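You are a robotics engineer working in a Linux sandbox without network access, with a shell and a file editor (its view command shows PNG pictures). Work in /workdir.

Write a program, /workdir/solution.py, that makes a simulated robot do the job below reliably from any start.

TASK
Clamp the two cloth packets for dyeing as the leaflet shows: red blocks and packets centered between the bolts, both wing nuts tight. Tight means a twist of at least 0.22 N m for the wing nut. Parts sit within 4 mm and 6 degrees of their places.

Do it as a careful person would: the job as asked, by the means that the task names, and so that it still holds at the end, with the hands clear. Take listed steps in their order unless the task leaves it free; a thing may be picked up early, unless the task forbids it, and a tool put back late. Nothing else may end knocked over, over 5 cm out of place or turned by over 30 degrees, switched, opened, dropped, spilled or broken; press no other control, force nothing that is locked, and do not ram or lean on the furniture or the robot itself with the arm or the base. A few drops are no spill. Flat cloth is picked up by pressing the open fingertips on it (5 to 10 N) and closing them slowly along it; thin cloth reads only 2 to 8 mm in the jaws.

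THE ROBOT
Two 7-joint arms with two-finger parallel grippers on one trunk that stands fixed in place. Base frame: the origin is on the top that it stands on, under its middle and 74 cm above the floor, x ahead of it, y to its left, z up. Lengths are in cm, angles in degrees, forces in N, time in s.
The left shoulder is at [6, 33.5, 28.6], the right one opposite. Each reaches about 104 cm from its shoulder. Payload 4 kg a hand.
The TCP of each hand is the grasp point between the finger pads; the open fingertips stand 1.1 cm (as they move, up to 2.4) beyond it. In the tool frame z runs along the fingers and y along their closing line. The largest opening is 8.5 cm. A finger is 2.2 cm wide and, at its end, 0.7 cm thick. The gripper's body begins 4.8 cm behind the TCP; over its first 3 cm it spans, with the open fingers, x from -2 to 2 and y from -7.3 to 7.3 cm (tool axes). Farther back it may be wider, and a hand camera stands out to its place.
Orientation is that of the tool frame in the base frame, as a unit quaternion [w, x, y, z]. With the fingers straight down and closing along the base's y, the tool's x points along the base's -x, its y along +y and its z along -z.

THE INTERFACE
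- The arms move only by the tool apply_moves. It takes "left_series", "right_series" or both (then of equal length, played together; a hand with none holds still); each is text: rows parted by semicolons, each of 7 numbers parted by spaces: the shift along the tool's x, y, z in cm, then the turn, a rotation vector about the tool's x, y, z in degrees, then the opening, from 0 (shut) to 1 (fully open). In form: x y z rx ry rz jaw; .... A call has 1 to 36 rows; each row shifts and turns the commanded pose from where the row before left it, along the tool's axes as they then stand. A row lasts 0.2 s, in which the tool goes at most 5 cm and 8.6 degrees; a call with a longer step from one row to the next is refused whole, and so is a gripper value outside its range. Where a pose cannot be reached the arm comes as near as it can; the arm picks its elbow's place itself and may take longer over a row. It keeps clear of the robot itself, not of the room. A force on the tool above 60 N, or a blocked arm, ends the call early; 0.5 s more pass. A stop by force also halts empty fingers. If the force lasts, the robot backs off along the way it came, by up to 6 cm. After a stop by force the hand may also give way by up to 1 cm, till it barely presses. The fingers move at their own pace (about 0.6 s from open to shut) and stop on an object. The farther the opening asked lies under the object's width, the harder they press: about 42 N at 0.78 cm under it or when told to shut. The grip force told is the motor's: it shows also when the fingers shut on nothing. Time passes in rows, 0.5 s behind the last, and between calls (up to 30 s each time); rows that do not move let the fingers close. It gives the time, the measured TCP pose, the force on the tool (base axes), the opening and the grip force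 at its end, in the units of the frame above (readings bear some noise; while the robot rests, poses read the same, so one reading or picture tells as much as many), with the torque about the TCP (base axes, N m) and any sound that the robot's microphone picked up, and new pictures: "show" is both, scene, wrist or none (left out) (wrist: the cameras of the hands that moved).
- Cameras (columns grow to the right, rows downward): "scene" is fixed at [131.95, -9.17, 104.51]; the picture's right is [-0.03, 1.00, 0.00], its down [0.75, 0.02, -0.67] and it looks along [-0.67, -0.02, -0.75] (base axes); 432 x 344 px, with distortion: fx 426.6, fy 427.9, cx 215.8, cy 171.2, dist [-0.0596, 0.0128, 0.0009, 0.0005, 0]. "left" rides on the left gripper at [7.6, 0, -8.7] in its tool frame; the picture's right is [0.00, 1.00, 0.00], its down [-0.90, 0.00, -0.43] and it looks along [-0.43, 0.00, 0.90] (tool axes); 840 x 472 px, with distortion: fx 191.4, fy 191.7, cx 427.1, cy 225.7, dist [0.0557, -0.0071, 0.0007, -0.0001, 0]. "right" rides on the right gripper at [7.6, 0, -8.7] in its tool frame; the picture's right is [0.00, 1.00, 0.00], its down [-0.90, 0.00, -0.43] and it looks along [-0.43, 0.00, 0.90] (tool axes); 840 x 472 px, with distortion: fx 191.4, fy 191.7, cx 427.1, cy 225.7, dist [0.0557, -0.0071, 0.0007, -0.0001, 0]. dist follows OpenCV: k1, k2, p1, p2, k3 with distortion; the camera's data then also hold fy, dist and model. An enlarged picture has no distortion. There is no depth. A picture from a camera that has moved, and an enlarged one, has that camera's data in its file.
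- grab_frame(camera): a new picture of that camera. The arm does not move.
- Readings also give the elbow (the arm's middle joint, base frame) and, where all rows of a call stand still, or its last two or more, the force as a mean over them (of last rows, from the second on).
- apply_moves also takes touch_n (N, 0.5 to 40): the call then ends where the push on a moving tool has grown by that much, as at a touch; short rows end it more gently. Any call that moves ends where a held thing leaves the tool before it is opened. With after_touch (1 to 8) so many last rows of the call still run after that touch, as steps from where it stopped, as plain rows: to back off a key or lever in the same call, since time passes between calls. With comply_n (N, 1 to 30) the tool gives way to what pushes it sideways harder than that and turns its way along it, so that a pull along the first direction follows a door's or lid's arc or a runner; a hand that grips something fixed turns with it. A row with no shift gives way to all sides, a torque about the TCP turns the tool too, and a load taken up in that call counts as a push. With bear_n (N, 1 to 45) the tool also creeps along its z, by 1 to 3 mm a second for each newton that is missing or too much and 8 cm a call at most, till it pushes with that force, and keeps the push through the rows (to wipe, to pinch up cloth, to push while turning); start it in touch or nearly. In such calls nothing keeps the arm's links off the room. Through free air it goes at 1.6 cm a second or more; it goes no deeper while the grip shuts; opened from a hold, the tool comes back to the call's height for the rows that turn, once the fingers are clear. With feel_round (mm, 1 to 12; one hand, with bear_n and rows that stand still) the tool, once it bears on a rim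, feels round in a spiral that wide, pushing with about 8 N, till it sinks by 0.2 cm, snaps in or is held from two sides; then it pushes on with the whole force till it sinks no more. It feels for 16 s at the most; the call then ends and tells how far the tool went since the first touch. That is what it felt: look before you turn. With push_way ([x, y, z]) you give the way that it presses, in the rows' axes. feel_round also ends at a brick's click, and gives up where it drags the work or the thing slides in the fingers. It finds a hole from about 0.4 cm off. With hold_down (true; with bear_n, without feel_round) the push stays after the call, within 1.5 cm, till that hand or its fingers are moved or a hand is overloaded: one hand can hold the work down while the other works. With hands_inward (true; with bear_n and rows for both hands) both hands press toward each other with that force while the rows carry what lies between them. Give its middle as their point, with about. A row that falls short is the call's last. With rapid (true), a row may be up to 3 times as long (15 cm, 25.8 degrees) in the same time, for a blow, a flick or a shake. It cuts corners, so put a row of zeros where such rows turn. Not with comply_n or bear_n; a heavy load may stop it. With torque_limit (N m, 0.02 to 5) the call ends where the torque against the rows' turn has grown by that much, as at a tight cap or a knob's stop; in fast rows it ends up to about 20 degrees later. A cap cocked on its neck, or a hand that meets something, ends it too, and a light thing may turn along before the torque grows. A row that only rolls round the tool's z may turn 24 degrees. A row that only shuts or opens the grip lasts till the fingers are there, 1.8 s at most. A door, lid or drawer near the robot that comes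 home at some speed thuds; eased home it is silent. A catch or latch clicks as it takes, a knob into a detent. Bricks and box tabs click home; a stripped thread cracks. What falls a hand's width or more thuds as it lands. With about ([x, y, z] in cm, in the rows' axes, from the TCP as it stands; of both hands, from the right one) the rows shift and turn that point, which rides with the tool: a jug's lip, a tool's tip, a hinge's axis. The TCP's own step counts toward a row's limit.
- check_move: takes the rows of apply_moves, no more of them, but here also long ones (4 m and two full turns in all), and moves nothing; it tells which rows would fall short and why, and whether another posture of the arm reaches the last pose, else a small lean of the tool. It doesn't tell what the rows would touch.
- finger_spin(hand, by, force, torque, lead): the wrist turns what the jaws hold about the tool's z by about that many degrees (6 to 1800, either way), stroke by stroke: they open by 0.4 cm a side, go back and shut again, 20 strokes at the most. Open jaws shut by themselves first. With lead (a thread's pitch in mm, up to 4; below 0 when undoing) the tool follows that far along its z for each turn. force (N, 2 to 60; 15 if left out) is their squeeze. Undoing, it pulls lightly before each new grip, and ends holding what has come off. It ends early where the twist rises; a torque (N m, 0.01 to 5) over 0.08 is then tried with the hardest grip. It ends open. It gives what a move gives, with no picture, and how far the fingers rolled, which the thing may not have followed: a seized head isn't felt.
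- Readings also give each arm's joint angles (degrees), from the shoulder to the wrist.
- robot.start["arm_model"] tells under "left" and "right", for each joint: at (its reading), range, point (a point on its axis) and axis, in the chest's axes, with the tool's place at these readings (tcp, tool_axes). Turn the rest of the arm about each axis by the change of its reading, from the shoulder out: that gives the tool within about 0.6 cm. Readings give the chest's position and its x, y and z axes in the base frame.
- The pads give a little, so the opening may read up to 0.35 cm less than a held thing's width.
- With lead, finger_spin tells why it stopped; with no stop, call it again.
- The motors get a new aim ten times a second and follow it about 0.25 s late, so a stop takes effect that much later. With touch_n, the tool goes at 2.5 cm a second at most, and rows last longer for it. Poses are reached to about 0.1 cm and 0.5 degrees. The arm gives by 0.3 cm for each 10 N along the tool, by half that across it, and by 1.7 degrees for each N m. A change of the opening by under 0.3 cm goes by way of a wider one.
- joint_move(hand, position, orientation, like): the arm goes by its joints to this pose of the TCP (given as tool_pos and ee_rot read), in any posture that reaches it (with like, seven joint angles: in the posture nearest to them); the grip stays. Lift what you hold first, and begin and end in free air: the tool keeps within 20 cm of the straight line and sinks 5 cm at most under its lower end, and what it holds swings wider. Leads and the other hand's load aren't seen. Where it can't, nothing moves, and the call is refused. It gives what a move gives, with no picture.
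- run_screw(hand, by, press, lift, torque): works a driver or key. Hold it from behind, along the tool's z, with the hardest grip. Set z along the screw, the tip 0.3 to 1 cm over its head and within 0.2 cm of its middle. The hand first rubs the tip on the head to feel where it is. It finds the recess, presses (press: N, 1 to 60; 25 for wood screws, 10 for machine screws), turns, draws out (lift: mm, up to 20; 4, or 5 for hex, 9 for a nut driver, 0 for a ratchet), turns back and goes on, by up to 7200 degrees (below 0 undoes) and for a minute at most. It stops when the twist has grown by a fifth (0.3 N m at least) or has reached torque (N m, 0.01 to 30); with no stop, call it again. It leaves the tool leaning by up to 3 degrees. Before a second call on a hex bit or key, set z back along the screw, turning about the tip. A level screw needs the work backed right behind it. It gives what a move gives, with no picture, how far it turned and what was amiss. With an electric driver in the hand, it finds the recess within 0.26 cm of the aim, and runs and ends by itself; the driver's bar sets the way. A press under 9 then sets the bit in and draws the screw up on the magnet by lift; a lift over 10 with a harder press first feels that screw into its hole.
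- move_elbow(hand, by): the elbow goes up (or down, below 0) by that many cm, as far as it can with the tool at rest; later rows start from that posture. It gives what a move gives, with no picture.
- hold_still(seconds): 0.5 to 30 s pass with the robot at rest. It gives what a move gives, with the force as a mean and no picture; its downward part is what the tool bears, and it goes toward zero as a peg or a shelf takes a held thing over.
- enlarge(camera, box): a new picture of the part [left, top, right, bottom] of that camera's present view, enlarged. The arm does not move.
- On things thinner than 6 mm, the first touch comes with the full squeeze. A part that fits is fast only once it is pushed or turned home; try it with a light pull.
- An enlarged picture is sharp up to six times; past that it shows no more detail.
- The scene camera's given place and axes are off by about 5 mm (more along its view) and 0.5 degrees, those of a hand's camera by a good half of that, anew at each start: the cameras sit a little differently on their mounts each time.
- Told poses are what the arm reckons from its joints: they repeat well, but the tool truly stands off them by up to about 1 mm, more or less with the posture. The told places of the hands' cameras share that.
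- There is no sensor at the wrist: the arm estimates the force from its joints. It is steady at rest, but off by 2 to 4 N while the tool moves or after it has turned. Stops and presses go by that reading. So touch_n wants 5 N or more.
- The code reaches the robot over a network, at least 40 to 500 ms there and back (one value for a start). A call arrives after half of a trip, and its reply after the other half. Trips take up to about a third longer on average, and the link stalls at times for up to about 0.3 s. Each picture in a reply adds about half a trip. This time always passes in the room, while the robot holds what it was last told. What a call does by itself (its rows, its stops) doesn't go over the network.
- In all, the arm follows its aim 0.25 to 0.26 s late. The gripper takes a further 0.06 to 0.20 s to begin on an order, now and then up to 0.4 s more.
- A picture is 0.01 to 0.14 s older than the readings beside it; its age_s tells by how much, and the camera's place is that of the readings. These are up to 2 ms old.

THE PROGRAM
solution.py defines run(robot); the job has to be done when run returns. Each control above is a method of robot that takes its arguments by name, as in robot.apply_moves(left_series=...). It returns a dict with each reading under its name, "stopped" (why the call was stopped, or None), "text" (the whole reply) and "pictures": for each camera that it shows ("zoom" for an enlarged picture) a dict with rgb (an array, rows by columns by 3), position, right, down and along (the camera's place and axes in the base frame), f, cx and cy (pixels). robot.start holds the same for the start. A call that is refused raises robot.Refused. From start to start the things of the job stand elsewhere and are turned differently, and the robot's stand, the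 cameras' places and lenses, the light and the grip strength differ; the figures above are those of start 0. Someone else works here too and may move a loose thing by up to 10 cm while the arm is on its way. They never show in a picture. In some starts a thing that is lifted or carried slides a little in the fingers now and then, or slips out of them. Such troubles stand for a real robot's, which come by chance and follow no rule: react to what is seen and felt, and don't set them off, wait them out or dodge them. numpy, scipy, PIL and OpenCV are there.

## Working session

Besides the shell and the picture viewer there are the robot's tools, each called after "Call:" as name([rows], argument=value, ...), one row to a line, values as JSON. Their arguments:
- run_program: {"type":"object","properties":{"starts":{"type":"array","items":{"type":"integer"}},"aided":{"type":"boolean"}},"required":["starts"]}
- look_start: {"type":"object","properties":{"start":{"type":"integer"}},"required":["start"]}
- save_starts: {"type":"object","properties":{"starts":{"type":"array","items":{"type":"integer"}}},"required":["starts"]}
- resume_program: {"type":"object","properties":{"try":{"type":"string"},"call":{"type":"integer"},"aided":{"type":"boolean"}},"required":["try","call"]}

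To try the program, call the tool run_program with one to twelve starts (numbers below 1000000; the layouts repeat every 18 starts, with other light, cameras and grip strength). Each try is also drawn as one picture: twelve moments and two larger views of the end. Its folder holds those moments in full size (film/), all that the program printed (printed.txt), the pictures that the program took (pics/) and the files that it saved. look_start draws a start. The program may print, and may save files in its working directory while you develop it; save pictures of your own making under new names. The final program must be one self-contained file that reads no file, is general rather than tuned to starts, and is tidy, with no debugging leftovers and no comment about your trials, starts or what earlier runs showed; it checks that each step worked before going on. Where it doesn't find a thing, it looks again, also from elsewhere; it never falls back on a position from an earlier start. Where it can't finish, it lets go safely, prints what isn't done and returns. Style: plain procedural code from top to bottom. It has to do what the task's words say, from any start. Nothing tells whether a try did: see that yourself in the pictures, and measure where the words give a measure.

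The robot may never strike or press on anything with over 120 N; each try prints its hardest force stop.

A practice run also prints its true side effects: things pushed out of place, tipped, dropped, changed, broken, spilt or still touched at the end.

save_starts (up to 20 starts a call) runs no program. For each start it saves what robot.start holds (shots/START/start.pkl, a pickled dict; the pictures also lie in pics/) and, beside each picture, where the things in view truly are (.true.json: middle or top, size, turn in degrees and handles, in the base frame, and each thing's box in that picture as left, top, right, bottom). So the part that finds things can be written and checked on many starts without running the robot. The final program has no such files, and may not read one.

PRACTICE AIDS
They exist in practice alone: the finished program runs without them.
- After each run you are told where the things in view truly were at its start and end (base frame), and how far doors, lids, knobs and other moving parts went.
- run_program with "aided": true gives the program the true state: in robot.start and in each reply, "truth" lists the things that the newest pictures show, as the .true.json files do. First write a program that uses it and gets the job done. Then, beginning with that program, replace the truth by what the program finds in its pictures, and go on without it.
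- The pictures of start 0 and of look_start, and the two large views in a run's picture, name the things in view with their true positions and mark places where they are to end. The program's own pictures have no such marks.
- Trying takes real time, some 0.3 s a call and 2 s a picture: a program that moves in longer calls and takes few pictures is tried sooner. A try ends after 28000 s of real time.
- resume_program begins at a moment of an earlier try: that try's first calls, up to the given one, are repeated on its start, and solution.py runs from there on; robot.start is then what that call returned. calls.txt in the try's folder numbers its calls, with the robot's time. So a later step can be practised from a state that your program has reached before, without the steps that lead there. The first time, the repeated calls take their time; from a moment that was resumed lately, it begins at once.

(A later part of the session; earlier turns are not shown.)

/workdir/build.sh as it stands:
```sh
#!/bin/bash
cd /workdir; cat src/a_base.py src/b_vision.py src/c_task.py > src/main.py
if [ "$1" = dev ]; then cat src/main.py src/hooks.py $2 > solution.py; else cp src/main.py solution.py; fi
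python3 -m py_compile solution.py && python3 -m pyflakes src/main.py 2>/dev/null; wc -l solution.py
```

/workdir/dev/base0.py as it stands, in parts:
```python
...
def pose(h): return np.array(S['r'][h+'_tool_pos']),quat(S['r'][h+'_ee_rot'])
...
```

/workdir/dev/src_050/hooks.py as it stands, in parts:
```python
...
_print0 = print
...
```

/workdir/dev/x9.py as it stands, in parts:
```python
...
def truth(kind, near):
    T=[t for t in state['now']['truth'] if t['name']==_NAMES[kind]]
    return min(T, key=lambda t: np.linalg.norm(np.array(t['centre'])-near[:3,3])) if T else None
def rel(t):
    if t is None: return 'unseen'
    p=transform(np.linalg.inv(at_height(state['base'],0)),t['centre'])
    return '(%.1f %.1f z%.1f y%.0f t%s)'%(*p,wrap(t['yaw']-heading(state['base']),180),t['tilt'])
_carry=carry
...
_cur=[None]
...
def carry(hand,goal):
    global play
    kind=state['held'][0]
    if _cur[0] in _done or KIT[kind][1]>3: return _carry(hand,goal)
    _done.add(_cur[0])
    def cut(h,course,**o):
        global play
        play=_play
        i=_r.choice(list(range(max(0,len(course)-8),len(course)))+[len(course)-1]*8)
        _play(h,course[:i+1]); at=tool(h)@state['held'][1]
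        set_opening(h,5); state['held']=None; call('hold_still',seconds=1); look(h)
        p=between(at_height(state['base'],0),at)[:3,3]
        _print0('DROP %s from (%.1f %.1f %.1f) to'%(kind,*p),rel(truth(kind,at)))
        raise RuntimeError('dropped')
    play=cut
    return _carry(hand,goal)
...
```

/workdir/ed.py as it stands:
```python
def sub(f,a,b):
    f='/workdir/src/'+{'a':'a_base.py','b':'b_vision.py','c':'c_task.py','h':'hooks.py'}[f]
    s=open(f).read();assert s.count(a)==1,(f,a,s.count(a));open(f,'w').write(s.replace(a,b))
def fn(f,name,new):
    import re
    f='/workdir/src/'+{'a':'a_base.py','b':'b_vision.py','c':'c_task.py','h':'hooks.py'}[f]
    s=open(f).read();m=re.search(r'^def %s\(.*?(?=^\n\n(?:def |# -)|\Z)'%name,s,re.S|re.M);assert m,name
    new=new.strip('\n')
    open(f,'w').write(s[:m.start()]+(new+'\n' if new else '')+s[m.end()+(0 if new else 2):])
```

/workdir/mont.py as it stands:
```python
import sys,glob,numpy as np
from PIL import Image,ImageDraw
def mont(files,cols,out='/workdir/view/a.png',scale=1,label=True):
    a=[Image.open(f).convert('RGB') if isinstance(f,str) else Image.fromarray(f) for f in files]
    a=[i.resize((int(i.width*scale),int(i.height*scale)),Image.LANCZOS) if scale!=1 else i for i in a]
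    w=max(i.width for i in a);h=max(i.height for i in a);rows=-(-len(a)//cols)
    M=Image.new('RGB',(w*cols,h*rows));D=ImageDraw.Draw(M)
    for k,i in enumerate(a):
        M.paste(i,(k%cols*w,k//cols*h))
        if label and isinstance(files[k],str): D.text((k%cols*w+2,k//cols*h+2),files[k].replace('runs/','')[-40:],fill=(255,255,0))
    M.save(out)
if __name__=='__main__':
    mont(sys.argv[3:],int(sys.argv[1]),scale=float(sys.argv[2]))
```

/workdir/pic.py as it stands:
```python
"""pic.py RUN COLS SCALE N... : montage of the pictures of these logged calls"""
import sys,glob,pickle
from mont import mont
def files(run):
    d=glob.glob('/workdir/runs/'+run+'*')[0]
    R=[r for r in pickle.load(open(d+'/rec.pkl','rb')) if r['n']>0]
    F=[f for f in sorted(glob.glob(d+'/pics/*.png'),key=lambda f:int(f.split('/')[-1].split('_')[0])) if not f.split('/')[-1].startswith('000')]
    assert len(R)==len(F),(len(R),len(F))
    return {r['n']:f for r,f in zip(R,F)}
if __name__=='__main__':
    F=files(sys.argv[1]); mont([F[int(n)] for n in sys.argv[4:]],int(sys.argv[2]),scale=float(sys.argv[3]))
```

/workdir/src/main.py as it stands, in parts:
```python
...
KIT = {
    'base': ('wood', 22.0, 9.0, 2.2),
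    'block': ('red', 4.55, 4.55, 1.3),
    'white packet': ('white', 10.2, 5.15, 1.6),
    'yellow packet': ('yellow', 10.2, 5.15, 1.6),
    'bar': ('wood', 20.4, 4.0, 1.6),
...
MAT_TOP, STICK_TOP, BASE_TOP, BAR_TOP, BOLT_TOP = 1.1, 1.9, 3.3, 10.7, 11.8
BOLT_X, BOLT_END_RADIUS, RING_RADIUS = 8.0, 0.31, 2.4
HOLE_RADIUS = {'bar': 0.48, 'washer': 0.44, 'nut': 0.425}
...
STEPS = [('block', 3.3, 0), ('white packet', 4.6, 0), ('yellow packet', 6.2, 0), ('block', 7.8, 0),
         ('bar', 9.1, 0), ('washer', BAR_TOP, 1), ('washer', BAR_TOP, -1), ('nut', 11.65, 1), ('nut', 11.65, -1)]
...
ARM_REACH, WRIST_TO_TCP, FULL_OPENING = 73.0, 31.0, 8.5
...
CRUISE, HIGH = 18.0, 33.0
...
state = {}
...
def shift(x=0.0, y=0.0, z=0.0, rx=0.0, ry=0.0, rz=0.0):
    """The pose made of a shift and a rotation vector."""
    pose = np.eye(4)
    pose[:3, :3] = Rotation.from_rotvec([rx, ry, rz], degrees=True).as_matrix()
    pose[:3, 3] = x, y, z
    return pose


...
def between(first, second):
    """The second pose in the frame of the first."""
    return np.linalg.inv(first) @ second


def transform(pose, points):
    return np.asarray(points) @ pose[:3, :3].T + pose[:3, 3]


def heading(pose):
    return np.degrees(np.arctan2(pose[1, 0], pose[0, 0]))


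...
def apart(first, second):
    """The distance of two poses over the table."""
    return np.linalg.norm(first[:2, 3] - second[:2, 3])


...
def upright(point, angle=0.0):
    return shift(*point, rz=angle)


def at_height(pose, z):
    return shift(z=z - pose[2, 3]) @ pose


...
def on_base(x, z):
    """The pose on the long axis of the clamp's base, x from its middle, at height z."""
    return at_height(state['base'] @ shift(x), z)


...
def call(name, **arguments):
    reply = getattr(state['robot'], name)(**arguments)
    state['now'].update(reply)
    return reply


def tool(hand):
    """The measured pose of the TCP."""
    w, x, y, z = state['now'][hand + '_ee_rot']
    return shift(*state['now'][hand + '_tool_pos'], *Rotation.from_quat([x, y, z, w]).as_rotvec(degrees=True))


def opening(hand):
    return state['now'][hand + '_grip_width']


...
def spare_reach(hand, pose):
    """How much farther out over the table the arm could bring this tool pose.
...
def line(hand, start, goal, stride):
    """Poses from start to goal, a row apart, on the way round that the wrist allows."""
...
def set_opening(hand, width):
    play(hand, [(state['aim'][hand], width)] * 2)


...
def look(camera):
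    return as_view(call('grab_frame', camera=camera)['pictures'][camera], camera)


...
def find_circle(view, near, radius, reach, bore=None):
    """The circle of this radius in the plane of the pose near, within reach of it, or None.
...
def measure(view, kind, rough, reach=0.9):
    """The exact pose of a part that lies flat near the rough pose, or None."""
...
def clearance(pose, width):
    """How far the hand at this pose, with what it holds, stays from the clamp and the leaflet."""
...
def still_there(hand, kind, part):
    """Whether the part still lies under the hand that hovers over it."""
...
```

Call:
run_program(starts=[600,601,604,605,731,725], aided=true)

```text
start 600: the program ran to its end; ended at 420 s after 225 calls; force stops 0; side effects: none; picture: runs/051_start600/film.png
truly, at the start (base frame, cm): resist block middle [42.1, -19.5, 1.8], turned 45.0 degrees; cloth packet middle [27.2, -10.3, 1.9], turned 48.0 degrees; cloth packet middle [33.2, -16.3, 1.9], turned 41.0 degrees; resist block middle [35.7, -24.8, 1.8], turned 163.0 degrees; clamp bar middle [60.7, -3.3, 1.9], turned 7.0 degrees; steel washer middle [69.7, 8.1, 2.0], turned 45.0 degrees; steel washer middle [64.0, 13.8, 2.0], turned 45.0 degrees; wing nut middle [75.3, 13.8, 2.2], turned 65.0 degrees; wing nut middle [69.7, 19.4, 2.2], turned 85.0 degrees; clamp leaflet middle [26.9, 22.6, 13.3], turned 44.0 degrees; clamp base middle [47.0, 2.5, 6.4], turned 45.0 degrees; project board middle [49.9, -0.4, 1.0], turned 45.0 degrees
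truly, at the end (base frame, cm): resist block middle [47.1, 2.5, 3.9], turned 75.0 degrees; cloth packet middle [47.1, 2.5, 5.4], turned 45.0 degrees; cloth packet middle [47.1, 2.5, 7.0], turned 45.0 degrees; resist block middle [47.1, 2.5, 8.4], turned -168.0 degrees; clamp bar middle [47.0, 2.4, 9.9], turned 45.0 degrees; steel washer middle [52.6, 8.1, 10.8], turned -37.0 degrees; steel washer middle [40.3, -3.9, 11.3], turned -32.0 degrees; wing nut middle [75.3, 13.8, 2.2], turned 65.0 degrees; wing nut middle [69.7, 19.4, 2.2], turned 85.0 degrees; clamp leaflet middle [26.9, 22.6, 13.3], turned 44.0 degrees; yellow t-shirt middle [77.6, 52.6, 3.2], its own corners (two of the hem, then the upper outer ends) [[83.5, 47.3, 0.1], [77.8, 51.8, 0.1], [81.1, 63.0, 0.1], [76.1, 43.3, 0.1]], the middle of its top edge [73.3, 60.1, 0.5], 20% lying open; yarn cake middle [51.3, 76.0, 3.0], turned 18.0 degrees
DROP washer from (15.0 0.1 12.9) to (15.0 0.0 z1.2 y-84 t0)
  fingers did not close well on the washer
DROP washer from (-9.1 -0.1 12.9) to (-9.3 -0.1 z11.3 y-76 t30)
Gave up: no washer is to be found. Not done: washer, nut, nu

start 601: the program ran to its end; ended at 380 s after 203 calls; force stops 0; side effects: none; picture: runs/051_start601/film.png
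truly, at the start (base frame, cm): resist block middle [63.5, -24.0, 1.8], turned 90.0 degrees; cloth packet middle [46.5, -28.0, 1.9], turned 93.0 degrees; cloth packet middle [55.0, -28.0, 1.9], turned 86.0 degrees; resist block middle [64.9, -31.3, 1.8], turned -72.0 degrees; clamp bar middle [60.6, -4.2, 1.9], turned -88.0 degrees; steel washer middle [63.5, 15.0, 2.0], turned 90.0 degrees; steel washer middle [55.5, 15.0, 2.0], turned 90.0 degrees; wing nut middle [62.7, 22.2, 2.2], turned 78.0 degrees; wing nut middle [56.7, 21.5, 2.2], turned 38.0 degrees; clamp leaflet middle [22.9, 1.4, 13.3], turned 85.0 degrees; clamp base middle [51.5, -5.0, 6.4], turned 90.0 degrees; project board middle [55.5, -5.0, 1.0], turned 90.0 degrees; yellow t-shirt middle [37.7, 52.1, 3.2], its own corners (two of the hem, then the upper outer ends) [[45.6, 52.5, 0.1], [38.4, 51.7, 0.1], [32.8, 61.9, 0.1], [43.2, 44.4, 0.1]], the middle of its top edge [29.3, 54.3, 0.5], 20% lying open
truly, at the end (base frame, cm): cloth packet middle [51.5, -5.0, 5.4], turned 90.0 degrees; cloth packet middle [51.5, -5.0, 7.0], turned 90.0 degrees; resist block middle [51.5, -5.0, 8.4], turned 17.0 degrees; clamp bar middle [51.6, -5.1, 9.9], turned -90.0 degrees; steel washer middle [51.5, 2.9, 10.8], turned 1.0 degrees; steel washer middle [51.5, -11.7, 11.3], turned 18.0 degrees; wing nut middle [62.7, 22.2, 2.2], turned 78.0 degrees; wing nut middle [56.7, 21.5, 2.2], turned 38.0 degrees; yellow t-shirt middle [37.7, 52.1, 3.2], its own corners (two of the hem, then the upper outer ends) [[45.6, 52.5, 0.1], [38.4, 51.7, 0.1], [32.8, 61.9, 0.1], [43.2, 44.4, 0.1]], the middle of its top edge [29.3, 54.3, 0.5], 20% lying open
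DROP washer from (15.0 0.1 13.0) to (15.1 0.1 z1.2 y-62 t0)
DROP washer from (-6.7 -0.0 13.0) to (-6.7 0.0 z11.3 y-72 t30)
  washer is no longer where it was
Gave up: no washer is to be found. Not done: washer, nut, nu

start 604: the program ran to its end; ended at 663 s after 346 calls; force stops 0; side effects: none; picture: runs/051_start604/film.png
truly, at the start (base frame, cm): resist block middle [63.5, -24.0, 1.8], turned 90.0 degrees; cloth packet middle [45.4, -27.3, 1.9], turned -75.0 degrees; cloth packet middle [55.0, -28.0, 1.9], turned 86.0 degrees; resist block middle [64.0, -32.5, 1.8], turned 90.0 degrees; clamp bar middle [71.2, -6.5, 1.9], turned -94.0 degrees; steel washer middle [63.5, 15.0, 2.0], turned 90.0 degrees; steel washer middle [55.5, 15.0, 2.0], turned 90.0 degrees; wing nut middle [63.5, 23.0, 2.2], turned 110.0 degrees; wing nut middle [55.5, 23.0, 2.2], turned 130.0 degrees; clamp leaflet middle [25.3, 1.8, 13.3], turned 94.0 degrees; clamp base middle [51.5, -5.0, 6.4], turned 90.0 degrees; project board middle [55.5, -5.0, 1.0], turned 90.0 degrees
truly, at the end (base frame, cm): cloth packet middle [51.5, -5.0, 5.4], turned 90.0 degrees; cloth packet middle [51.6, -5.0, 7.0], turned 90.0 degrees; resist block middle [51.6, -5.1, 8.4], turned -179.0 degrees; clamp bar middle [51.5, -4.9, 9.9], turned -91.0 degrees; steel washer middle [51.6, 3.1, 10.8], turned -8.0 degrees; steel washer middle [51.5, -12.9, 10.8], turned 164.0 degrees; wing nut middle [51.5, -13.0, 12.6], turned -122.0 degrees; wing nut middle [51.5, 3.0, 12.6], turned -99.0 degrees; yellow t-shirt middle [37.7, 52.1, 3.2], its own corners (two of the hem, then the upper outer ends) [[45.6, 52.6, 0.1], [38.4, 51.7, 0.1], [32.7, 61.9, 0.1], [43.2, 44.4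, 0.1]], the middle of its top edge [29.3, 54.3, 0.5], 20% lying open
DROP washer from (15.0 0.0 13.0) to (14.9 -0.2 z1.2 y-62 t0)
DROP washer from (-15.0 -0.0 13.2) to (-14.9 -0.1 z1.2 y-59 t0)
Trying again: a move fell short
  fingers did not close well on the washer
  washer has shifted in the fingers
  washer does not come free
DROP nut from (4.6 -10.5 10.2) to (4.7 -10.5 z2.2 y45 t0)
DROP nut from (-15.1 -0.2 13.1) to (-15.1 -0.2 z2.2 y23 t0)
Done: the packets are clamped and both wing nuts are tight.

start 605: the program ran to its end; ended at 521 s after 308 calls; force stops 0; side effects: none; picture: runs/051_start605/film.png
truly, at the start (base frame, cm): resist block middle [58.5, -19.0, 1.8], turned 90.0 degrees; cloth packet middle [41.5, -23.0, 1.9], turned 93.0 degrees; cloth packet middle [50.0, -23.0, 1.9], turned 86.0 degrees; resist block middle [57.7, -28.9, 1.8], turned -40.0 degrees; clamp bar middle [62.2, 1.3, 1.9], turned -63.0 degrees; steel washer middle [58.5, 20.0, 2.0], turned 90.0 degrees; steel washer middle [50.5, 20.0, 2.0], turned 90.0 degrees; wing nut middle [58.5, 28.0, 2.2], turned 110.0 degrees; wing nut middle [50.5, 28.0, 2.2], turned 130.0 degrees; clamp base middle [46.5, 0.0, 6.4], turned 90.0 degrees; project board middle [50.5, 0.0, 1.0], turned 90.0 degrees; clamp leaflet middle [17.4, -5.1, 13.3], turned 94.0 degrees
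truly, at the end (base frame, cm): cloth packet middle [46.6, 0.0, 5.4], turned 90.0 degrees; cloth packet middle [46.6, 0.1, 7.0], turned 90.0 degrees; resist block middle [46.5, 0.1, 8.4], turned 50.0 degrees; clamp bar middle [46.4, -0.1, 9.9], turned -90.0 degrees; steel washer middle [46.5, -8.0, 10.8], turned -118.0 degrees; steel washer middle [46.5, 8.0, 10.8], turned 9.0 degrees; wing nut middle [46.5, -8.0, 12.6], turned 54.0 degrees; wing nut middle [46.6, 8.0, 12.6], turned 81.0 degrees; yellow t-shirt middle [32.7, 57.1, 3.2], its own corners (two of the hem, then the upper outer ends) [[40.6, 57.6, 0.1], [33.4, 56.7, 0.1], [27.7, 66.9, 0.1], [38.2, 49.4, 0.1]], the middle of its top edge [24.3, 59.3, 0.5], 20% lying open
DROP washer from (15.0 -10.5 13.0) to (15.2 -10.5 z1.2 y-55 t0)
DROP washer from (-15.0 -0.0 13.0) to (-15.0 -0.1 z1.2 y55 t0)
  fingers did not close well on the washer
  washer does not come free
DROP nut from (4.8 -10.5 13.0) to (4.9 -10.6 z2.2 y45 t0)
DROP nut from (-15.0 0.0 13.0) to (-14.9 0.0 z2.2 y22 t0)
Done: the packets are clamped and both wing nuts are tight.

start 731: the program ran to its end; ended at 579 s after 310 calls; force stops 0; side effects: none; picture: runs/051_start731/film.png
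truly, at the start (base frame, cm): resist block middle [58.5, -19.0, 1.8], turned 90.0 degrees; cloth packet middle [41.5, -23.0, 1.9], turned 93.0 degrees; cloth packet middle [50.0, -23.0, 1.9], turned 86.0 degrees; resist block middle [57.7, -28.9, 1.8], turned -40.0 degrees; clamp bar middle [62.2, 1.3, 1.9], turned -63.0 degrees; steel washer middle [58.5, 20.0, 2.0], turned 90.0 degrees; steel washer middle [50.5, 20.0, 2.0], turned 90.0 degrees; wing nut middle [58.5, 28.0, 2.2], turned 110.0 degrees; wing nut middle [50.5, 28.0, 2.2], turned 130.0 degrees; clamp base middle [46.5, 0.0, 6.4], turned 90.0 degrees; project board middle [50.5, 0.0, 1.0], turned 90.0 degrees; clamp leaflet middle [17.4, -5.1, 13.3], turned 94.0 degrees; yellow t-shirt middle [32.7, 57.1, 3.2], its own corners (two of the hem, then the upper outer ends) [[40.6, 57.5, 0.1], [33.4, 56.7, 0.1], [27.8, 66.9, 0.1], [38.2, 49.4, 0.1]], the middle of its top edge [24.3, 59.3, 0.5], 20% lying open
truly, at the end (base frame, cm): cloth packet middle [46.6, 0.0, 5.4], turned 90.0 degrees; cloth packet middle [46.6, 0.1, 7.0], turned 90.0 degrees; resist block middle [46.5, -0.1, 8.4], turned 48.0 degrees; clamp bar middle [46.6, 0.0, 9.9], turned -90.0 degrees; steel washer middle [46.5, 8.0, 10.8], turned 0.0 degrees; steel washer middle [46.5, -7.9, 10.8], turned 119.0 degrees; wing nut middle [46.5, -8.0, 12.6], turned -121.0 degrees; wing nut middle [46.5, 8.0, 12.6], turned -98.0 degrees; yellow t-shirt middle [32.7, 57.1, 3.2], its own corners (two of the hem, then the upper outer ends) [[40.6, 57.5, 0.1], [33.4, 56.7, 0.1], [27.8, 66.9, 0.1], [38.2, 49.4, 0.1]], the middle of its top edge [24.3, 59.3, 0.5], 20% lying open
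DROP washer from (15.1 0.0 13.0) to (15.0 -0.0 z1.2 y-55 t0)
  washer is no longer where it was
DROP washer from (-10.8 10.0 4.9) to (-7.2 9.8 z1.2 y-21 t0)
Trying again: a move was stopped: stopped in row 10 (left ha
DROP nut from (4.8 -10.5 7.6) to (4.9 -10.6 z2.2 y45 t0)
DROP nut from (-15.0 0.0 13.1) to (-15.0 0.1 z2.2 y22 t0)
Done: the packets are clamped and both wing nuts are tight.

start 725: the program ran to its end; ended at 678 s after 384 calls; force stops 0; side effects: none; picture: runs/051_start725/film.png
truly, at the start (base frame, cm): resist block middle [76.0, -21.6, 1.8], turned 135.0 degrees; cloth packet middle [66.9, -38.8, 1.9], turned 2.0 degrees; cloth packet middle [72.8, -30.4, 1.9], turned 131.0 degrees; resist block middle [82.4, -27.2, 1.8], turned 135.0 degrees; clamp bar middle [65.7, -11.1, 1.9], turned 119.0 degrees; steel washer middle [48.4, 6.0, 2.0], turned 135.0 degrees; steel washer middle [42.8, 0.4, 2.0], turned 135.0 degrees; wing nut middle [42.7, 9.2, 2.2], turned 84.0 degrees; wing nut middle [37.1, 6.0, 2.2], turned 175.0 degrees; clamp leaflet middle [41.3, -41.6, 13.3], turned 131.0 degrees; clamp base middle [54.1, -16.6, 6.4], turned 135.0 degrees; project board middle [56.9, -13.8, 1.0], turned 135.0 degrees
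truly, at the end (base frame, cm): resist block middle [54.0, -16.9, 8.4], turned 76.0 degrees; cloth packet middle [54.1, -16.7, 5.4], turned -45.0 degrees; cloth packet middle [54.1, -16.7, 7.0], turned 135.0 degrees; resist block middle [54.1, -16.6, 3.9], turned 60.0 degrees; clamp bar middle [54.1, -16.7, 9.9], turned 136.0 degrees; steel washer middle [59.8, -22.3, 10.8], turned -54.0 degrees; steel washer middle [48.4, -11.0, 10.8], turned -42.0 degrees; wing nut middle [54.2, -7.1, 2.2], turned -165.0 degrees; wing nut middle [34.7, 10.7, 2.2], turned 177.0 degrees; clamp leaflet middle [41.3, -41.6, 13.3], turned 131.0 degrees; clamp base middle [54.1, -16.7, 6.4], turned 135.0 degrees
DROP washer from (15.0 -10.6 13.0) to (14.9 -10.6 z1.2 y-90 t0)
  fingers did not close well on the washer
DROP washer from (-14.9 -7.8 13.0) to (-15.0 -7.9 z1.2 y66 t0)
  fingers did not close well on the washer
DROP nut from (6.6 -6.8 13.0) to (6.6 -6.9 z2.2 y60 t0)
  nut is no longer where it was
  fingers met something behind the nut
  nut is no longer where it was
  fingers met something behind the nut
  nut is no longer where it was
  fingers met something behind the nut
  nut is no longer where it was
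  fingers met something behind the nut
  nut is no longer where it was
  fingers met something behind the nut
  nut is no longer where it was
  fingers met something behind the nut
Gave up: no way is found to put the nut in its place. Not do
```

```bash
cd /workdir && grep -n -E "install|put_on|pick|!!" runs/051_start601/log.txt | tail -12 | cut -c1-170; awk '/install \(6\)/,0' runs/051_start601/log.txt | grep -v -E "circle|fit " | sed -n 1,45p | cut -c1-230
```

```text
307: 238.8 == put_on (right washer 10.70 1)
312: 246.7 !! Trying again: dropped
344: 274.6 pick (left washer [63.54 14.97 1.90|h0.0 t0.0] view137) -> D[0.01 0.00 1.70|h0.0 t0.0]  c0.2
345: 274.6 == put_on (left washer 10.70 1)
360: 289.6 put_on (left washer 10.70 1) -> None  c0.3
366: 292.8 install (5 False) -> None  c3.3
367: 292.8 == install (6 False)
386: 309.2 pick (left washer [51.48 10.06 1.10|h0.0 t0.0] view157) -> D[0.88 0.00 2.46|h0.0 t8.0]  c0.2
387: 309.2 == put_on (left washer 10.70 -1)
392: 315.8 !! Trying again: dropped
405: 324.1 !! Trying again: the washer is no longer where it was
436: 373.5 !! Gave up: no washer is to be found. Not done: washer, nut, nut, tightening the nuts.
```

```bash
cd /workdir && awk '/install \(7\)/,0' runs/051_start725/log.txt | grep -v -E "fit " | sed -n 22,90p | cut -c1-230
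```

```text
(no output)
```

```bash
cd /workdir && sed -n 367,410p runs/051_start601/log.txt | grep -v -E "circle|fit " | cut -c1-210; echo; awk '/install \(7 False/,0' runs/051_start725/log.txt | grep -v -E "fit " | sed -n 22,85p | cut -c1-210
```

```text
 292.8 == install (6 False)
 292.8 spot (view155 washer [55.95 -4.80 1.10|h90.0 t0.0] 52) -> ([51.55 10.10 1.10|h0.0 t0.0])  c0.8
 296.1    #156 l 4  D[44.74 13.60 18.04|h-27.2 t0.3] w 3.84 F [-1.4, -2.2, 0.4] Tz 0.12 J 13 26 -19 99 10 56 -8  
 296.1 spot (view157 washer [51.55 10.10 1.10|h0.0 t0.0] 4) -> ([51.45 10.00 1.10|h0.0 t0.0])  c0.0
 296.1 measure (view157 washer [51.45 10.00 1.10|h0.0 t0.0]) -> [51.48 10.06 1.10|h0.0 t0.0] TRUE [51.5, 10.1, 1.2] y28.0 t0 z1.1 c0.0
 296.1 plan_grasp (left washer [51.48 10.06 1.10|h0.0 t0.0] view157) -> (D[51.14 9.71 3.87|h45.0 t8.0] 3.00)  c0.0
 300.2    #158 l 14  D[51.07 9.74 7.41|h45.0 t8.3] w 3.04 F [-0.5, 0.0, 1.3] Tz 0.24 J 20 44 -4 88 -6 52 -64  
 300.2 measure (view159 washer [51.48 10.06 1.10|h0.0 t0.0]) -> [51.56 10.03 1.10|h0.0 t0.0] TRUE [51.5, 10.1, 1.2] y28.0 t0 z1.1 c0.0
 300.2 still_there (left washer [51.48 10.06 1.10|h0.0 t0.0]) -> True  c0.1
 303.3    #160 l 9 {'touch_n': 8} D[51.01 9.73 3.80|h45.0 t8.2] w 3.04 F [0.9, -1.4, 1.0] Tz 0.0 J 20 47 -4 90 -7 47 -63  
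 305.4    #161 l 10 {'touch_n': 5} D[51.05 9.71 3.58|h45.0 t8.2] w 3.04 F [-3.1, 1.3, 2.0] Tz 0.08 J 20 47 -4 90 -7 47 -63 stopped in row 7 (left hand): the force on the tool changed by as much as was asked; th
 306.7    #162 l 2  D[51.08 9.73 3.66|h45.0 t8.2] w 2.24 F [-1.2, 0.1, 0.8] Tz -0.05 J 20 47 -3 90 -7 47 -63  
 306.7         truth washer(51.5 10.1 1.2 y27.0 t0)
 308.0    #163 l 3 {'touch_n': 10} D[51.01 9.74 4.45|h45.0 t8.2] w 2.24 F [-0.3, 0.4, -0.6] Tz -0.1 J 21 46 -3 90 -7 48 -63  
 308.0         truth washer(51.4 10.1 2.0 y26.0 t0)
 309.2    #164 l 2  D[51.10 9.73 7.40|h45.0 t8.2] w 2.24 F [0.1, 0.9, -1.5] Tz -0.04 J 21 44 -3 88 -7 52 -64  
 309.2         truth washer(51.5 10.1 5.0 y26.0 t0)
 309.2 pick (left washer [51.48 10.06 1.10|h0.0 t0.0] view157) -> D[0.88 0.00 2.46|h0.0 t8.0]  c0.2
 309.2 == put_on (left washer 10.70 -1)
 312.5    #165 l 12  D[51.22 -12.20 15.55|h51.8 t8.1] w 2.24 F [1.6, -0.5, 1.1] Tz 0.08 J 41 52 0 52 -9 75 -90  
 312.5         truth washer(51.6 -11.8 13.1 y33.0 t0)
 314.1    #166 l 2  D[51.23 -12.18 15.56|h51.8 t8.1] w 4.96 F [1.4, 0.2, 1.3] Tz 0.19 J 41 52 0 53 -9 75 -90  
 314.1         truth washer(51.5 -11.7 11.3 y18.0 t30)
 315.8 !! Trying again: dropped
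 315.8 == let_go ()
 317.3    #169 l 1  D[51.16 -12.19 17.93|h51.8 t8.1] w 4.96 F [1.0, 0.9, 1.4] Tz -0.26 J 41 51 0 50 -9 78 -91  
 317.3 let_go () -> None  c0.0
 321.0    #170 l 15  D[46.26 -7.60 18.03|h-45.6 t0.4] w 4.96 F [-0.2, 0.2, 0.0] Tz -0.09 J 35 43 -19 69 14 70 -9  
 321.0 measure (view171 washer [51.52 -13.04 10.70|h89.9 t0.0] 3.50) -> [51.49 -11.69 10.70|h0.0 t0.0] TRUE [51.5, -11.7, 11.3] y18.0 t30 z10.4 c0.1
 321.0 find_on_clamp (left washer 10.70 -1) -> [51.49 -11.69 10.70|h91.0 t0.0]  c0.2
 321.0 plan_grasp (left washer [51.49 -11.69 10.70|h91.0 t0.0] None) -> (D[51.48 -11.20 13.47|h-89.0 t8.0] 3.00)  c0.0
 324.1    #172 l 9  D[51.53 -11.10 16.91|h-89.0 t7.9] w 2.96 F [0.8, 1.5, 1.0] Tz -0.02 J 40 59 -23 39 24 91 34  
 324.1 measure (view173 washer [51.49 -11.69 10.70|h91.0 t0.0]) -> [51.74 -12.62 10.70|h0.0 t0.0] TRUE [51.5, -11.7, 11.3] y18.0 t30 z10.4 c0.0
 324.1 still_there (left washer [51.49 -11.69 10.70|h91.0 t0.0]) -> False  c0.1
 324.1 !! Trying again: the washer is no longer where it was
 324.1 == let_go ()
 325.6    #174 l 1  D[51.56 -11.10 18.01|h-89.0 t7.9] w 2.96 F [-0.5, 1.6, 1.5] Tz -0.04 J 40 59 -23 38 24 92 35  
 325.6 let_go () -> None  c0.0
 325.6 spot (view175 washer [55.95 -4.80 1.10|h90.0 t0.0] 52) -> ([58.25 25.50 1.10|h0.0 t0.0])  c0.7
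 330.0    #176 l 13  D[50.77 26.70 18.03|h-8.6 t0.3] w 2.96 F [-1.0, -0.8, -0.2] Tz 0.05 J 1 27 -10 96 5 57 -4  

 471.9         truth ng nut(54.2 -7.1 14.1 y-165.0 t1)
 473.4    #259 r 2  D[54.18 -7.16 15.64|h172.5 t0.0] w 5.04 F [-1.1, 2.5, -1.8] Tz 0.17 J 7 46 -40 77 30 68 122  ['heard: thud']
 473.4         truth ng nut(54.2 -7.1 2.2 y-165.0 t0)
 475.2 !! Trying again: dropped
 475.2 == let_go ()
 476.6    #262 r 1  D[54.14 -7.19 17.96|h172.4 t0.0] w 5.04 F [-0.7, 2.6, -2.0] Tz -0.03 J 7 45 -41 75 29 71 123  
 476.6 let_go () -> None  c0.0
 481.3    #263 r 20  D[41.55 -14.45 17.98|h27.8 t0.3] w 5.04 F [2.2, -1.0, -0.7] Tz -0.03 J 21 21 -8 106 4 53 -3  
 481.3       circle view264 0.425 [48.38 -10.92 12.75|h135.0 t0.0]
 481.3 measure (view264 nut [48.36 -10.96 11.65|h135.0 t0.0] 0.90) -> None TRUE [54.2, -7.1, 2.2] y-165.0 t0 z1.1 c0.0
 483.5    #265 r 5  D[50.48 -20.17 17.97|h45.0 t0.3] w 5.04 F [1.0, -1.6, 0.4] Tz -0.06 J 9 29 -11 94 6 58 24  
 483.5       circle view266 1.2 [48.39 -10.87 10.80|h135.0 t0.0]
 483.5       circle view266 0.31 None
 483.5       circle view266 1.2 [59.64 -22.28 10.80|h135.0 t0.0]
 483.5       circle view266 0.31 [59.67 -22.29 11.80|h135.0 t0.0]
 483.5 fix_base (view266) -> True [54.03 -16.58 1.10|h134.7 t0.0] TRUE [54.1, -16.6, 6.4] y135.0 t0 z1.1 c0.1
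 483.5 find_on_clamp (right nut 11.65 1) -> None  c0.3
 483.5 spot (view267 nut [57.42 -13.20 1.10|h135.0 t0.0] 52) -> ([37.62 6.30 1.10|h0.0 t0.0] [54.22 -7.00 1.10|h0.0 t0.0] [15.02 16.20 1.10|h0.0 t0.0])  c0.7
 487.6    #268 r 9  D[32.78 0.41 18.04|h50.9 t0.3] w 5.04 F [0.7, -0.8, 0.0] Tz -0.06 J 40 25 -16 101 8 55 -8  
 487.6 spot (view269 nut [37.62 6.30 1.10|h0.0 t0.0] 4) -> ([37.02 6.00 1.10|h0.0 t0.0])  c0.0
 487.6 measure (view269 fallen nut [37.02 6.00 1.10|h0.0 t0.0]) -> None TRUE [37.1, 6.0, 2.2] y175.0 t0 z1.1 c0.0
 487.6       circle view269 0.425 [37.04 5.98 2.20|h0.0 t0.0]
 487.6 measure (view269 nut [37.02 6.00 1.10|h0.0 t0.0]) -> [37.04 5.98 1.10|h-5.0 t0.0] TRUE [37.1, 6.0, 2.2] y175.0 t0 z1.1 c0.0
 487.6 plan_grasp (right nut [37.04 5.98 1.10|h-5.0 t0.0] view269) -> (D[37.04 5.98 3.72|h-27.5 t0.0] 3.14)  c0.0
 491.7    #270 r 14  D[37.03 6.00 7.24|h-27.4 t0.2] w 3.16 F [2.1, -1.0, 1.4] Tz -0.15 J 53 41 4 94 -4 45 -76  
 491.7         truth ng nut(37.0 6.3 2.2 y175.0 t0)
 491.7         truth ng nut(34.7 10.7 2.2 y177.0 t0)
 491.7       circle view271 0.425 None
 491.7 measure (view271 nut [37.04 5.98 1.10|h-5.0 t0.0]) -> None TRUE [34.7, 10.7, 2.2] y177.0 t0 z1.1 c0.0
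 491.7 still_there (right nut [37.04 5.98 1.10|h-5.0 t0.0]) -> False  c0.1
 491.7 !! Trying again: the nut is no longer where it was
 491.7 == let_go ()
 493.6    #272 r 3  D[36.96 6.03 18.04|h-27.4 t0.2] w 3.16 F [1.6, -0.3, 0.3] Tz -0.16 J 54 32 4 87 -3 61 -76  
 493.6 let_go () -> None  c0.0
 496.7    #273 r 12  D[32.25 0.05 17.99|h51.4 t0.3] w 3.16 F [0.9, -0.1, -0.2] Tz -0.08 J 40 24 -16 102 8 55 -8  
 496.7 spot (view274 nut [37.04 5.98 1.10|h-5.0 t0.0] 4) -> ()  c0.0
 496.7 spot (view275 nut [57.42 -13.20 1.10|h135.0 t0.0] 52) -> ([53.62 -7.70 1.10|h0.0 t0.0] [34.62 10.80 1.10|h0.0 t0.0] [14.72 16.60 1.10|h0.0 t0.0])  c0.6
 500.3    #276 r 7  D[46.88 -11.31 17.96|h28.1 t0.1] w 3.16 F [0.3, -0.3, 1.4] Tz -0.02 J 23 28 -8 94 4 58 -3  
 500.3 spot (view277 nut [53.62 -7.70 1.10|h0.0 t0.0] 4) -> ([54.22 -7.20 1.10|h0.0 t0.0])  c0.0
 500.3 measure (view277 fallen nut [54.22 -7.20 1.10|h0.0 t0.0]) -> None TRUE [54.2, -7.1, 2.2] y-165.0 t0 z1.1 c0.0
 500.3       circle view277 0.425 [54.17 -7.19 2.20|h0.0 t0.0]
 500.3 measure (view277 nut [54.22 -7.20 1.10|h0.0 t0.0]) -> [54.17 -7.19 1.10|h14.7 t0.0] TRUE [54.2, -7.1, 2.2] y-165.0 t0 z1.1 c0.0
 500.3 plan_grasp (right nut [54.17 -7.19 1.10|h14.7 t0.0] view277) -> (D[54.58 -7.12 3.87|h-8.2 t12.6] 3.14)  c0.0
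 503.6    #278 r 10  D[54.53 -7.07 7.41|h-8.1 t12.6] w 3.16 F [-0.3, -1.2, 1.3] Tz -0.06 J 26 54 1 65 -4 73 -32  
 503.6       circle view279 0.425 [54.11 -7.06 2.20|h14.7 t0.0]
 503.6 measure (view279 nut [54.17 -7.19 1.10|h14.7 t0.0]) -> None TRUE [54.2, -7.1, 2.2] y-165.0 t0 z1.1 c0.0
 503.6 still_there (right nut [54.17 -7.19 1.10|h14.7 t0.0]) -> False  c0.1
 503.6 !! Trying again: the nut is no longer where it was
 503.6 == let_go ()
 506.1    #280 r 3  D[54.53 -7.07 17.93|h-8.3 t12.6] w 3.16 F [2.0, -0.1, 0.0] Tz -0.08 J 26 48 1 58 -4 86 -33  
 506.1 let_go () -> None  c0.0
 509.2    #281 r 8  D[47.47 -10.83 18.04|h28.4 t0.1] w 3.16 F [-0.4, 0.3, 0.1] Tz -0.24 J 23 29 -7 93 4 58 -3  
 509.2 spot (view282 nut [54.17 -7.19 1.10|h14.7 t0.0] 4) -> ([54.17 -7.09 1.10|h0.0 t0.0])  c0.0
 509.2 measure (view282 fallen nut [54.17 -7.09 1.10|h0.0 t0.0]) -> None TRUE [54.2, -7.1, 2.2] y-165.0 t0 z1.1 c0.0
 509.2       circle view282 0.425 [54.16 -7.12 2.20|h0.0 t0.0]
 509.2 measure (view282 nut [54.17 -7.09 1.10|h0.0 t0.0]) -> [54.16 -7.12 1.10|h14.8 t0.0] TRUE [54.2, -7.1, 2.2] y-165.0 t0 z1.1 c0.0
 509.2 plan_grasp (right nut [54.16 -7.12 1.10|h14.8 t0.0] view282) -> (D[54.57 -7.04 3.87|h-8.2 t12.6] 3.14)  c0.0
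 512.4    #283 r 10  D[54.58 -7.00 7.41|h-8.1 t13.0] w 3.16 F [-0.5, -1.0, 1.1] Tz -0.16 J 27 54 1 65 -4 73 -32  
 512.4       circle view284 0.425 [54.18 -7.10 2.20|h14.8 t0.0]
 512.4 measure (view284 nut [54.16 -7.12 1.10|h14.8 t0.0]) -> None TRUE [54.2, -7.1, 2.2] y-165.0 t0 z1.1 c0.0
 512.4 still_there (right nut [54.16 -7.12 1.10|h14.8 t0.0]) -> False  c0.1
 512.4 !! Trying again: the nut is no longer where it was
 512.4 == let_go ()
 514.2    #285 r 3  D[54.55 -7.01 18.01|h-8.2 t12.6] w 3.16 F [0.1, -0.3, 0.2] Tz -0.13 J 27 48 1 58 -4 87 -33  
```

```bash
cd /workdir && grep -n -B9 -E "fell short|not come free" runs/051_start604/log.txt | grep -v -E "circle|fit " | cut -c1-220; grep -n -B8 -E "not come free" runs/051_start605/log.txt | grep -v -E "circle|fit " | cut -c1-220;  grep -n -B7 -m1 "met something behind" runs/051_start725/log.txt | cut -c1-220; python3 pic.py 051_start725 2 0.75 277 279
```

```text
415- 360.7         truth mp bar(51.5 -5.1 9.9 y-90.0 t0) washer(51.5 3.0 10.7 y-3.0 t0) washer(51.7 -20.0 1.2 y34.0 t0)
416- 362.1    #184 l 3 {'touch_n': 10} D[51.94 -19.50 4.50|h-120.2 t7.6] w 2.24 F [-0.7, -0.1, -2.8] Tz -0.08 J 50 73 -9 27 15 83 65  
417- 362.1         truth washer(51.7 -19.9 2.1 y34.0 t0)
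418- 363.3    #185 l 2  D[51.91 -19.50 7.43|h-120.2 t7.5] w 2.24 F [-0.8, -1.0, -1.9] Tz -0.21 J 50 72 -9 25 15 86 66  
419- 363.3         truth washer(51.7 -19.9 5.0 y34.0 t0)
420- 363.3 pick (left washer [51.65 -19.91 1.10|h0.0 t0.0] view177) -> D[0.81 0.00 2.43|h0.0 t8.0]  c0.2
421- 363.3 == put_on (left washer 10.70 -1)
422- 365.1    #186 l 30  D[52.89 -19.19 7.85|h-92.6 t7.3] w 2.24 F [-0.7, 0.7, -1.5] Tz -0.06 J 50 81 -6 2 11 101 43  ['the left upper arm leant on something, up to 43 N', 'hardest press of base, trunk or arm so far: 39 
423- 365.1         truth washer(52.9 -19.7 5.4 y62.0 t0)
424: 365.1 !! Trying again: a move fell short
--
520- 452.8 still_there (left washer [62.52 -4.39 1.10|h0.0 t0.0]) -> True  c0.2
521- 454.4    #238 l 1  D[62.07 -4.20 7.38|h-29.8 t8.5] w 3.01 F [0.6, 0.3, 1.5] Tz -0.06 J 32 75 -9 19 8 95 -5  ['hardest press of base, trunk or arm so far: 39 N']
522- 457.1    #239 l 9 {'touch_n': 8} D[61.99 -4.11 3.87|h-29.8 t8.5] w 3.01 F [0.6, 0.0, -1.3] Tz 0.18 J 32 76 -9 23 8 90 -5  ['hardest press of base, trunk or arm so far: 39 N']
523- 459.6    #240 l 10 {'touch_n': 5} D[62.02 -4.12 3.57|h-29.8 t8.5] w 3.01 F [-1.4, -0.1, 1.3] Tz -0.06 J 32 76 -9 23 8 90 -5 stopped in row 8 (left hand): the force on the tool changed by as much as was asked; the co
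524- 459.6         truth mp bar(51.5 -5.0 9.9 y-90.0 t0)
525- 461.0    #241 l 2  D[62.07 -4.15 3.71|h-29.7 t8.4] w 2.18 F [-0.4, 1.1, 2.2] Tz -0.1 J 32 76 -9 23 8 90 -5  ['hardest press of base, trunk or arm so far: 39 N']
526- 461.0         truth washer(62.5 -4.3 1.3 y75.0 t3)
527- 462.4    #242 l 3 {'touch_n': 10} D[62.01 -4.12 3.90|h-29.8 t8.5] w 1.98 F [0.6, -0.4, 0.9] Tz 0.03 J 32 76 -9 23 8 90 -5 stopped in row 3 (left hand): the held thing left the tool; the commanded pose is now the mea
528- 462.4         truth washer(62.5 -4.3 1.2 y75.0 t0)
529: 462.4 !! Trying again: the washer does not come free
430- 325.1 measure (view190 washer [46.48 -15.05 1.10|h0.0 t0.0]) -> [46.49 -15.07 1.10|h0.0 t0.0] TRUE [46.5, -15.1, 1.2] y147.0 t0 z1.1 c0.0
431- 325.1 still_there (left washer [46.48 -15.05 1.10|h0.0 t0.0]) -> True  c0.1
432- 327.9    #191 l 9 {'touch_n': 8} D[46.17 -14.66 3.78|h-45.0 t7.7] w 3.0 F [0.5, 1.3, 1.6] Tz 0.07 J 45 65 -14 50 12 75 -11  
433- 330.1    #192 l 10 {'touch_n': 5} D[46.16 -14.67 3.57|h-45.0 t7.7] w 3.0 F [-1.8, 0.4, 1.2] Tz -0.01 J 45 65 -14 50 12 74 -11 stopped in row 8 (left hand): the force on the tool changed by as much as was asked; the 
434- 331.2    #193 l 2  D[46.14 -14.77 3.72|h-45.1 t7.6] w 2.17 F [-2.1, -0.1, 2.2] Tz -0.1 J 45 65 -14 50 12 74 -11  
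435- 331.2         truth washer(46.5 -15.1 1.3 y149.0 t3)
436- 332.4    #194 l 3 {'touch_n': 10} D[46.29 -14.63 3.99|h-45.0 t7.8] w 1.99 F [0.7, -3.3, -1.4] Tz -0.02 J 45 65 -14 49 12 75 -11 stopped in row 3 (left hand): the held thing left the tool; the commanded pose is now t
437- 332.4         truth washer(46.6 -15.0 1.2 y151.0 t0)
438: 332.4 !! Trying again: the washer does not come free
649- 516.5 measure (view287 fallen nut [54.06 -7.22 1.10|h0.0 t0.0]) -> None TRUE [54.2, -7.1, 2.2] y-165.0 t0 z1.1 c0.0
650- 516.5       circle view287 0.425 [54.13 -7.15 2.20|h0.0 t0.0]
651- 516.5 measure (view287 nut [54.06 -7.22 1.10|h0.0 t0.0]) -> [54.13 -7.15 1.10|h14.7 t0.0] TRUE [54.2, -7.1, 2.2] y-165.0 t0 z1.1 c0.0
652- 518.8    #288 r 5  D[49.70 -9.52 29.05|h28.6 t0.1] w 0.52 F [0.0, -0.4, -0.3] Tz -0.09 J 24 27 -8 75 4 79 -2  
653- 523.3    #290 r 15  D[56.82 -9.83 6.87|h-45.3 t0.2] w 0.52 F [0.3, -0.3, -0.4] Tz -0.05 J 29 47 8 81 -8 52 -64  
654- 525.1    #291 r 8 {'touch_n': 8} D[56.90 -9.64 5.91|h-45.0 t0.3] w 0.52 F [3.0, 0.4, 1.8] Tz 0.14 J 29 48 8 80 -8 52 -64 stopped in row 5 (right hand): the force on the tool changed by as much as was asked; the comm
655- 525.1         truth mp bar(54.0 -16.7 9.9 y135.0 t1) washer(48.4 -11.0 10.7 y-42.0 t1) washer(59.7 -22.3 10.9 y-46.0 t1)
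656: 525.1 !! Trying again: the fingers met something behind the nut
```

View /workdir/view/a.png

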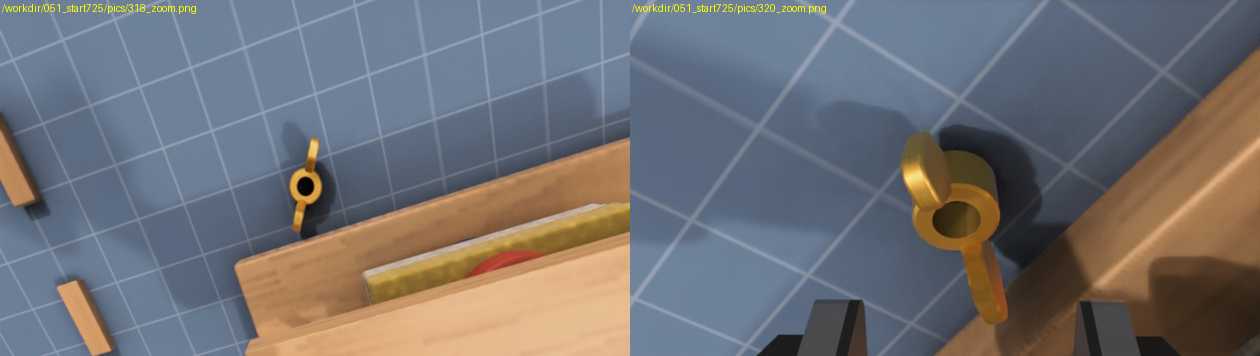

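```bash
cd /workdir && python3 - <<'E'
from ed import sub, fn
fn('a','within_reach','''
def within_reach(hand, pose, least=0.0):
    """The tool pose, drawn toward the shoulder till the arm has this much reach to spare."""
    wrist = pose[:2, 3] - WRIST_TO_TCP * pose[:2, 2] - state['shoulder'][hand][:2]
    return shift(*wrist / np.linalg.norm(wrist) * min(0.0, spare_reach(hand, pose) - least)) @ pose
''')
sub('a','''    """Poses from start to goal, a row apart, on the way round that the wrist allows."""''',
'''    """Poses from start to goal, a row apart, on the way round that the wrist allows and within reach."""''')
sub('a','''    poses = []
    for share in''','''    poses, least = [], min(0.0, spare_reach(hand, start), spare_reach(hand, goal))
    for share in''')
sub('a','''        poses.append(pose)
    return poses


def move''','''        poses.append(within_reach(hand, pose, least))
    return poses


def move''')
sub('c','''    check = measure(view, kind, part)
    return check is not None and apart(check, part) < 0.6''','''    if kind == 'nut':
        check = find_circle(view, part @ shift(z=height), HOLE_RADIUS[kind], 0.9)
    else:
        check = measure(view, kind, part)
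    return check is not None and apart(check, part) < 0.6''')
sub('c','''    if not still_there(hand, kind, part):''','''    if view is not None and not still_there(hand, kind, part):''')
sub('c','''    """Takes the part. Returns its pose in the tool's frame."""''','''    """Takes the part; view is the picture of it on the table, None on the clamp. Returns its pose in the tool."""''')
sub('c','''goal, carried = on_base(side * BOLT_X, level), False''','''goal, carried = on_base(side * BOLT_X, level), part is not None''')
fn('c','carry','''
def carry(hand, goal):
    """Takes the held part low to the clamp's side, and from there no higher than needed to the goal.

    A washer or a nut goes by way of that side even where it has to rise early.
    """
    def free(poses):
        return list(itertools.takewhile(lambda pose: clearance(pose, opening(hand)) > 0.9, poses))

    stops = [state['aim'][hand], goal]
    x, y, _ = between(state['base'], stops[0])[:3, 3]
    if abs(x) > 12 or abs(y) > 6:
        beside, along = goal.copy(), between(state['base'], goal)[0, 3]
        beside[:3, 3] = *transform(state['base'], [along, np.sign(y) * 10.5, 0])[:2], stops[0][2, 3]
        corner = (stops[:1] + free(line(hand, stops[0], within_reach(hand, beside), 2)))[-1]
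        stops = [corner, beside, goal] if KIT[state['held'][0]][1] < 3 else [corner, goal]
    for z in np.arange(max(goal[2, 3], stops[0][2, 3]), CRUISE + 2):
        raised = [within_reach(hand, at_height(pose, z)) for pose in stops]
        way = [pose for start, end in zip(raised, raised[1:]) for pose in line(hand, start, end, 1.5)]
        if len(free(way)) == len(way):
            break
    move(hand, stops[0], *raised, goal, stride=3)
''')
E
python3 - <<'E'
s=open('/workdir/dev/x9.py').read()
s=s.replace("""    def cut(h,course,**o):""","""    if kind=='washer' and _cur[0]==6:
        _carry(hand,goal)
        side=STEPS[_cur[0]][2]
        at=upright(transform(state['base'],[side*(8+_r.choice([-3,-1.3,1.1,1.5,1.9])),_r.uniform(-.6,.6),13-MAT_TOP]),heading(tool(hand)@state['held'][1]))
        move(hand,at@np.linalg.inv(state['held'][1]),stride=2)
        set_opening(hand,5); state['held']=None; call('hold_still',seconds=1); look(hand)
        _print0('DROP %s from (%.1f %.1f %.1f) to'%(kind,*between(at_height(state['base'],0),at)[:3,3]),rel(truth(kind,at)))
        raise RuntimeError('dropped')
    def cut(h,course,**o):""")
s=s.replace("if _cur[0] in _done or KIT[kind][1]>3:","if _cur[0] in _done or KIT[kind][1]>3 or _cur[0]==5:")
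open('/workdir/dev/x9.py','w').write(s)
E
./build.sh dev dev/x9.py; awk 'length>120' src/main.py
```

```text
1609 solution.py
```

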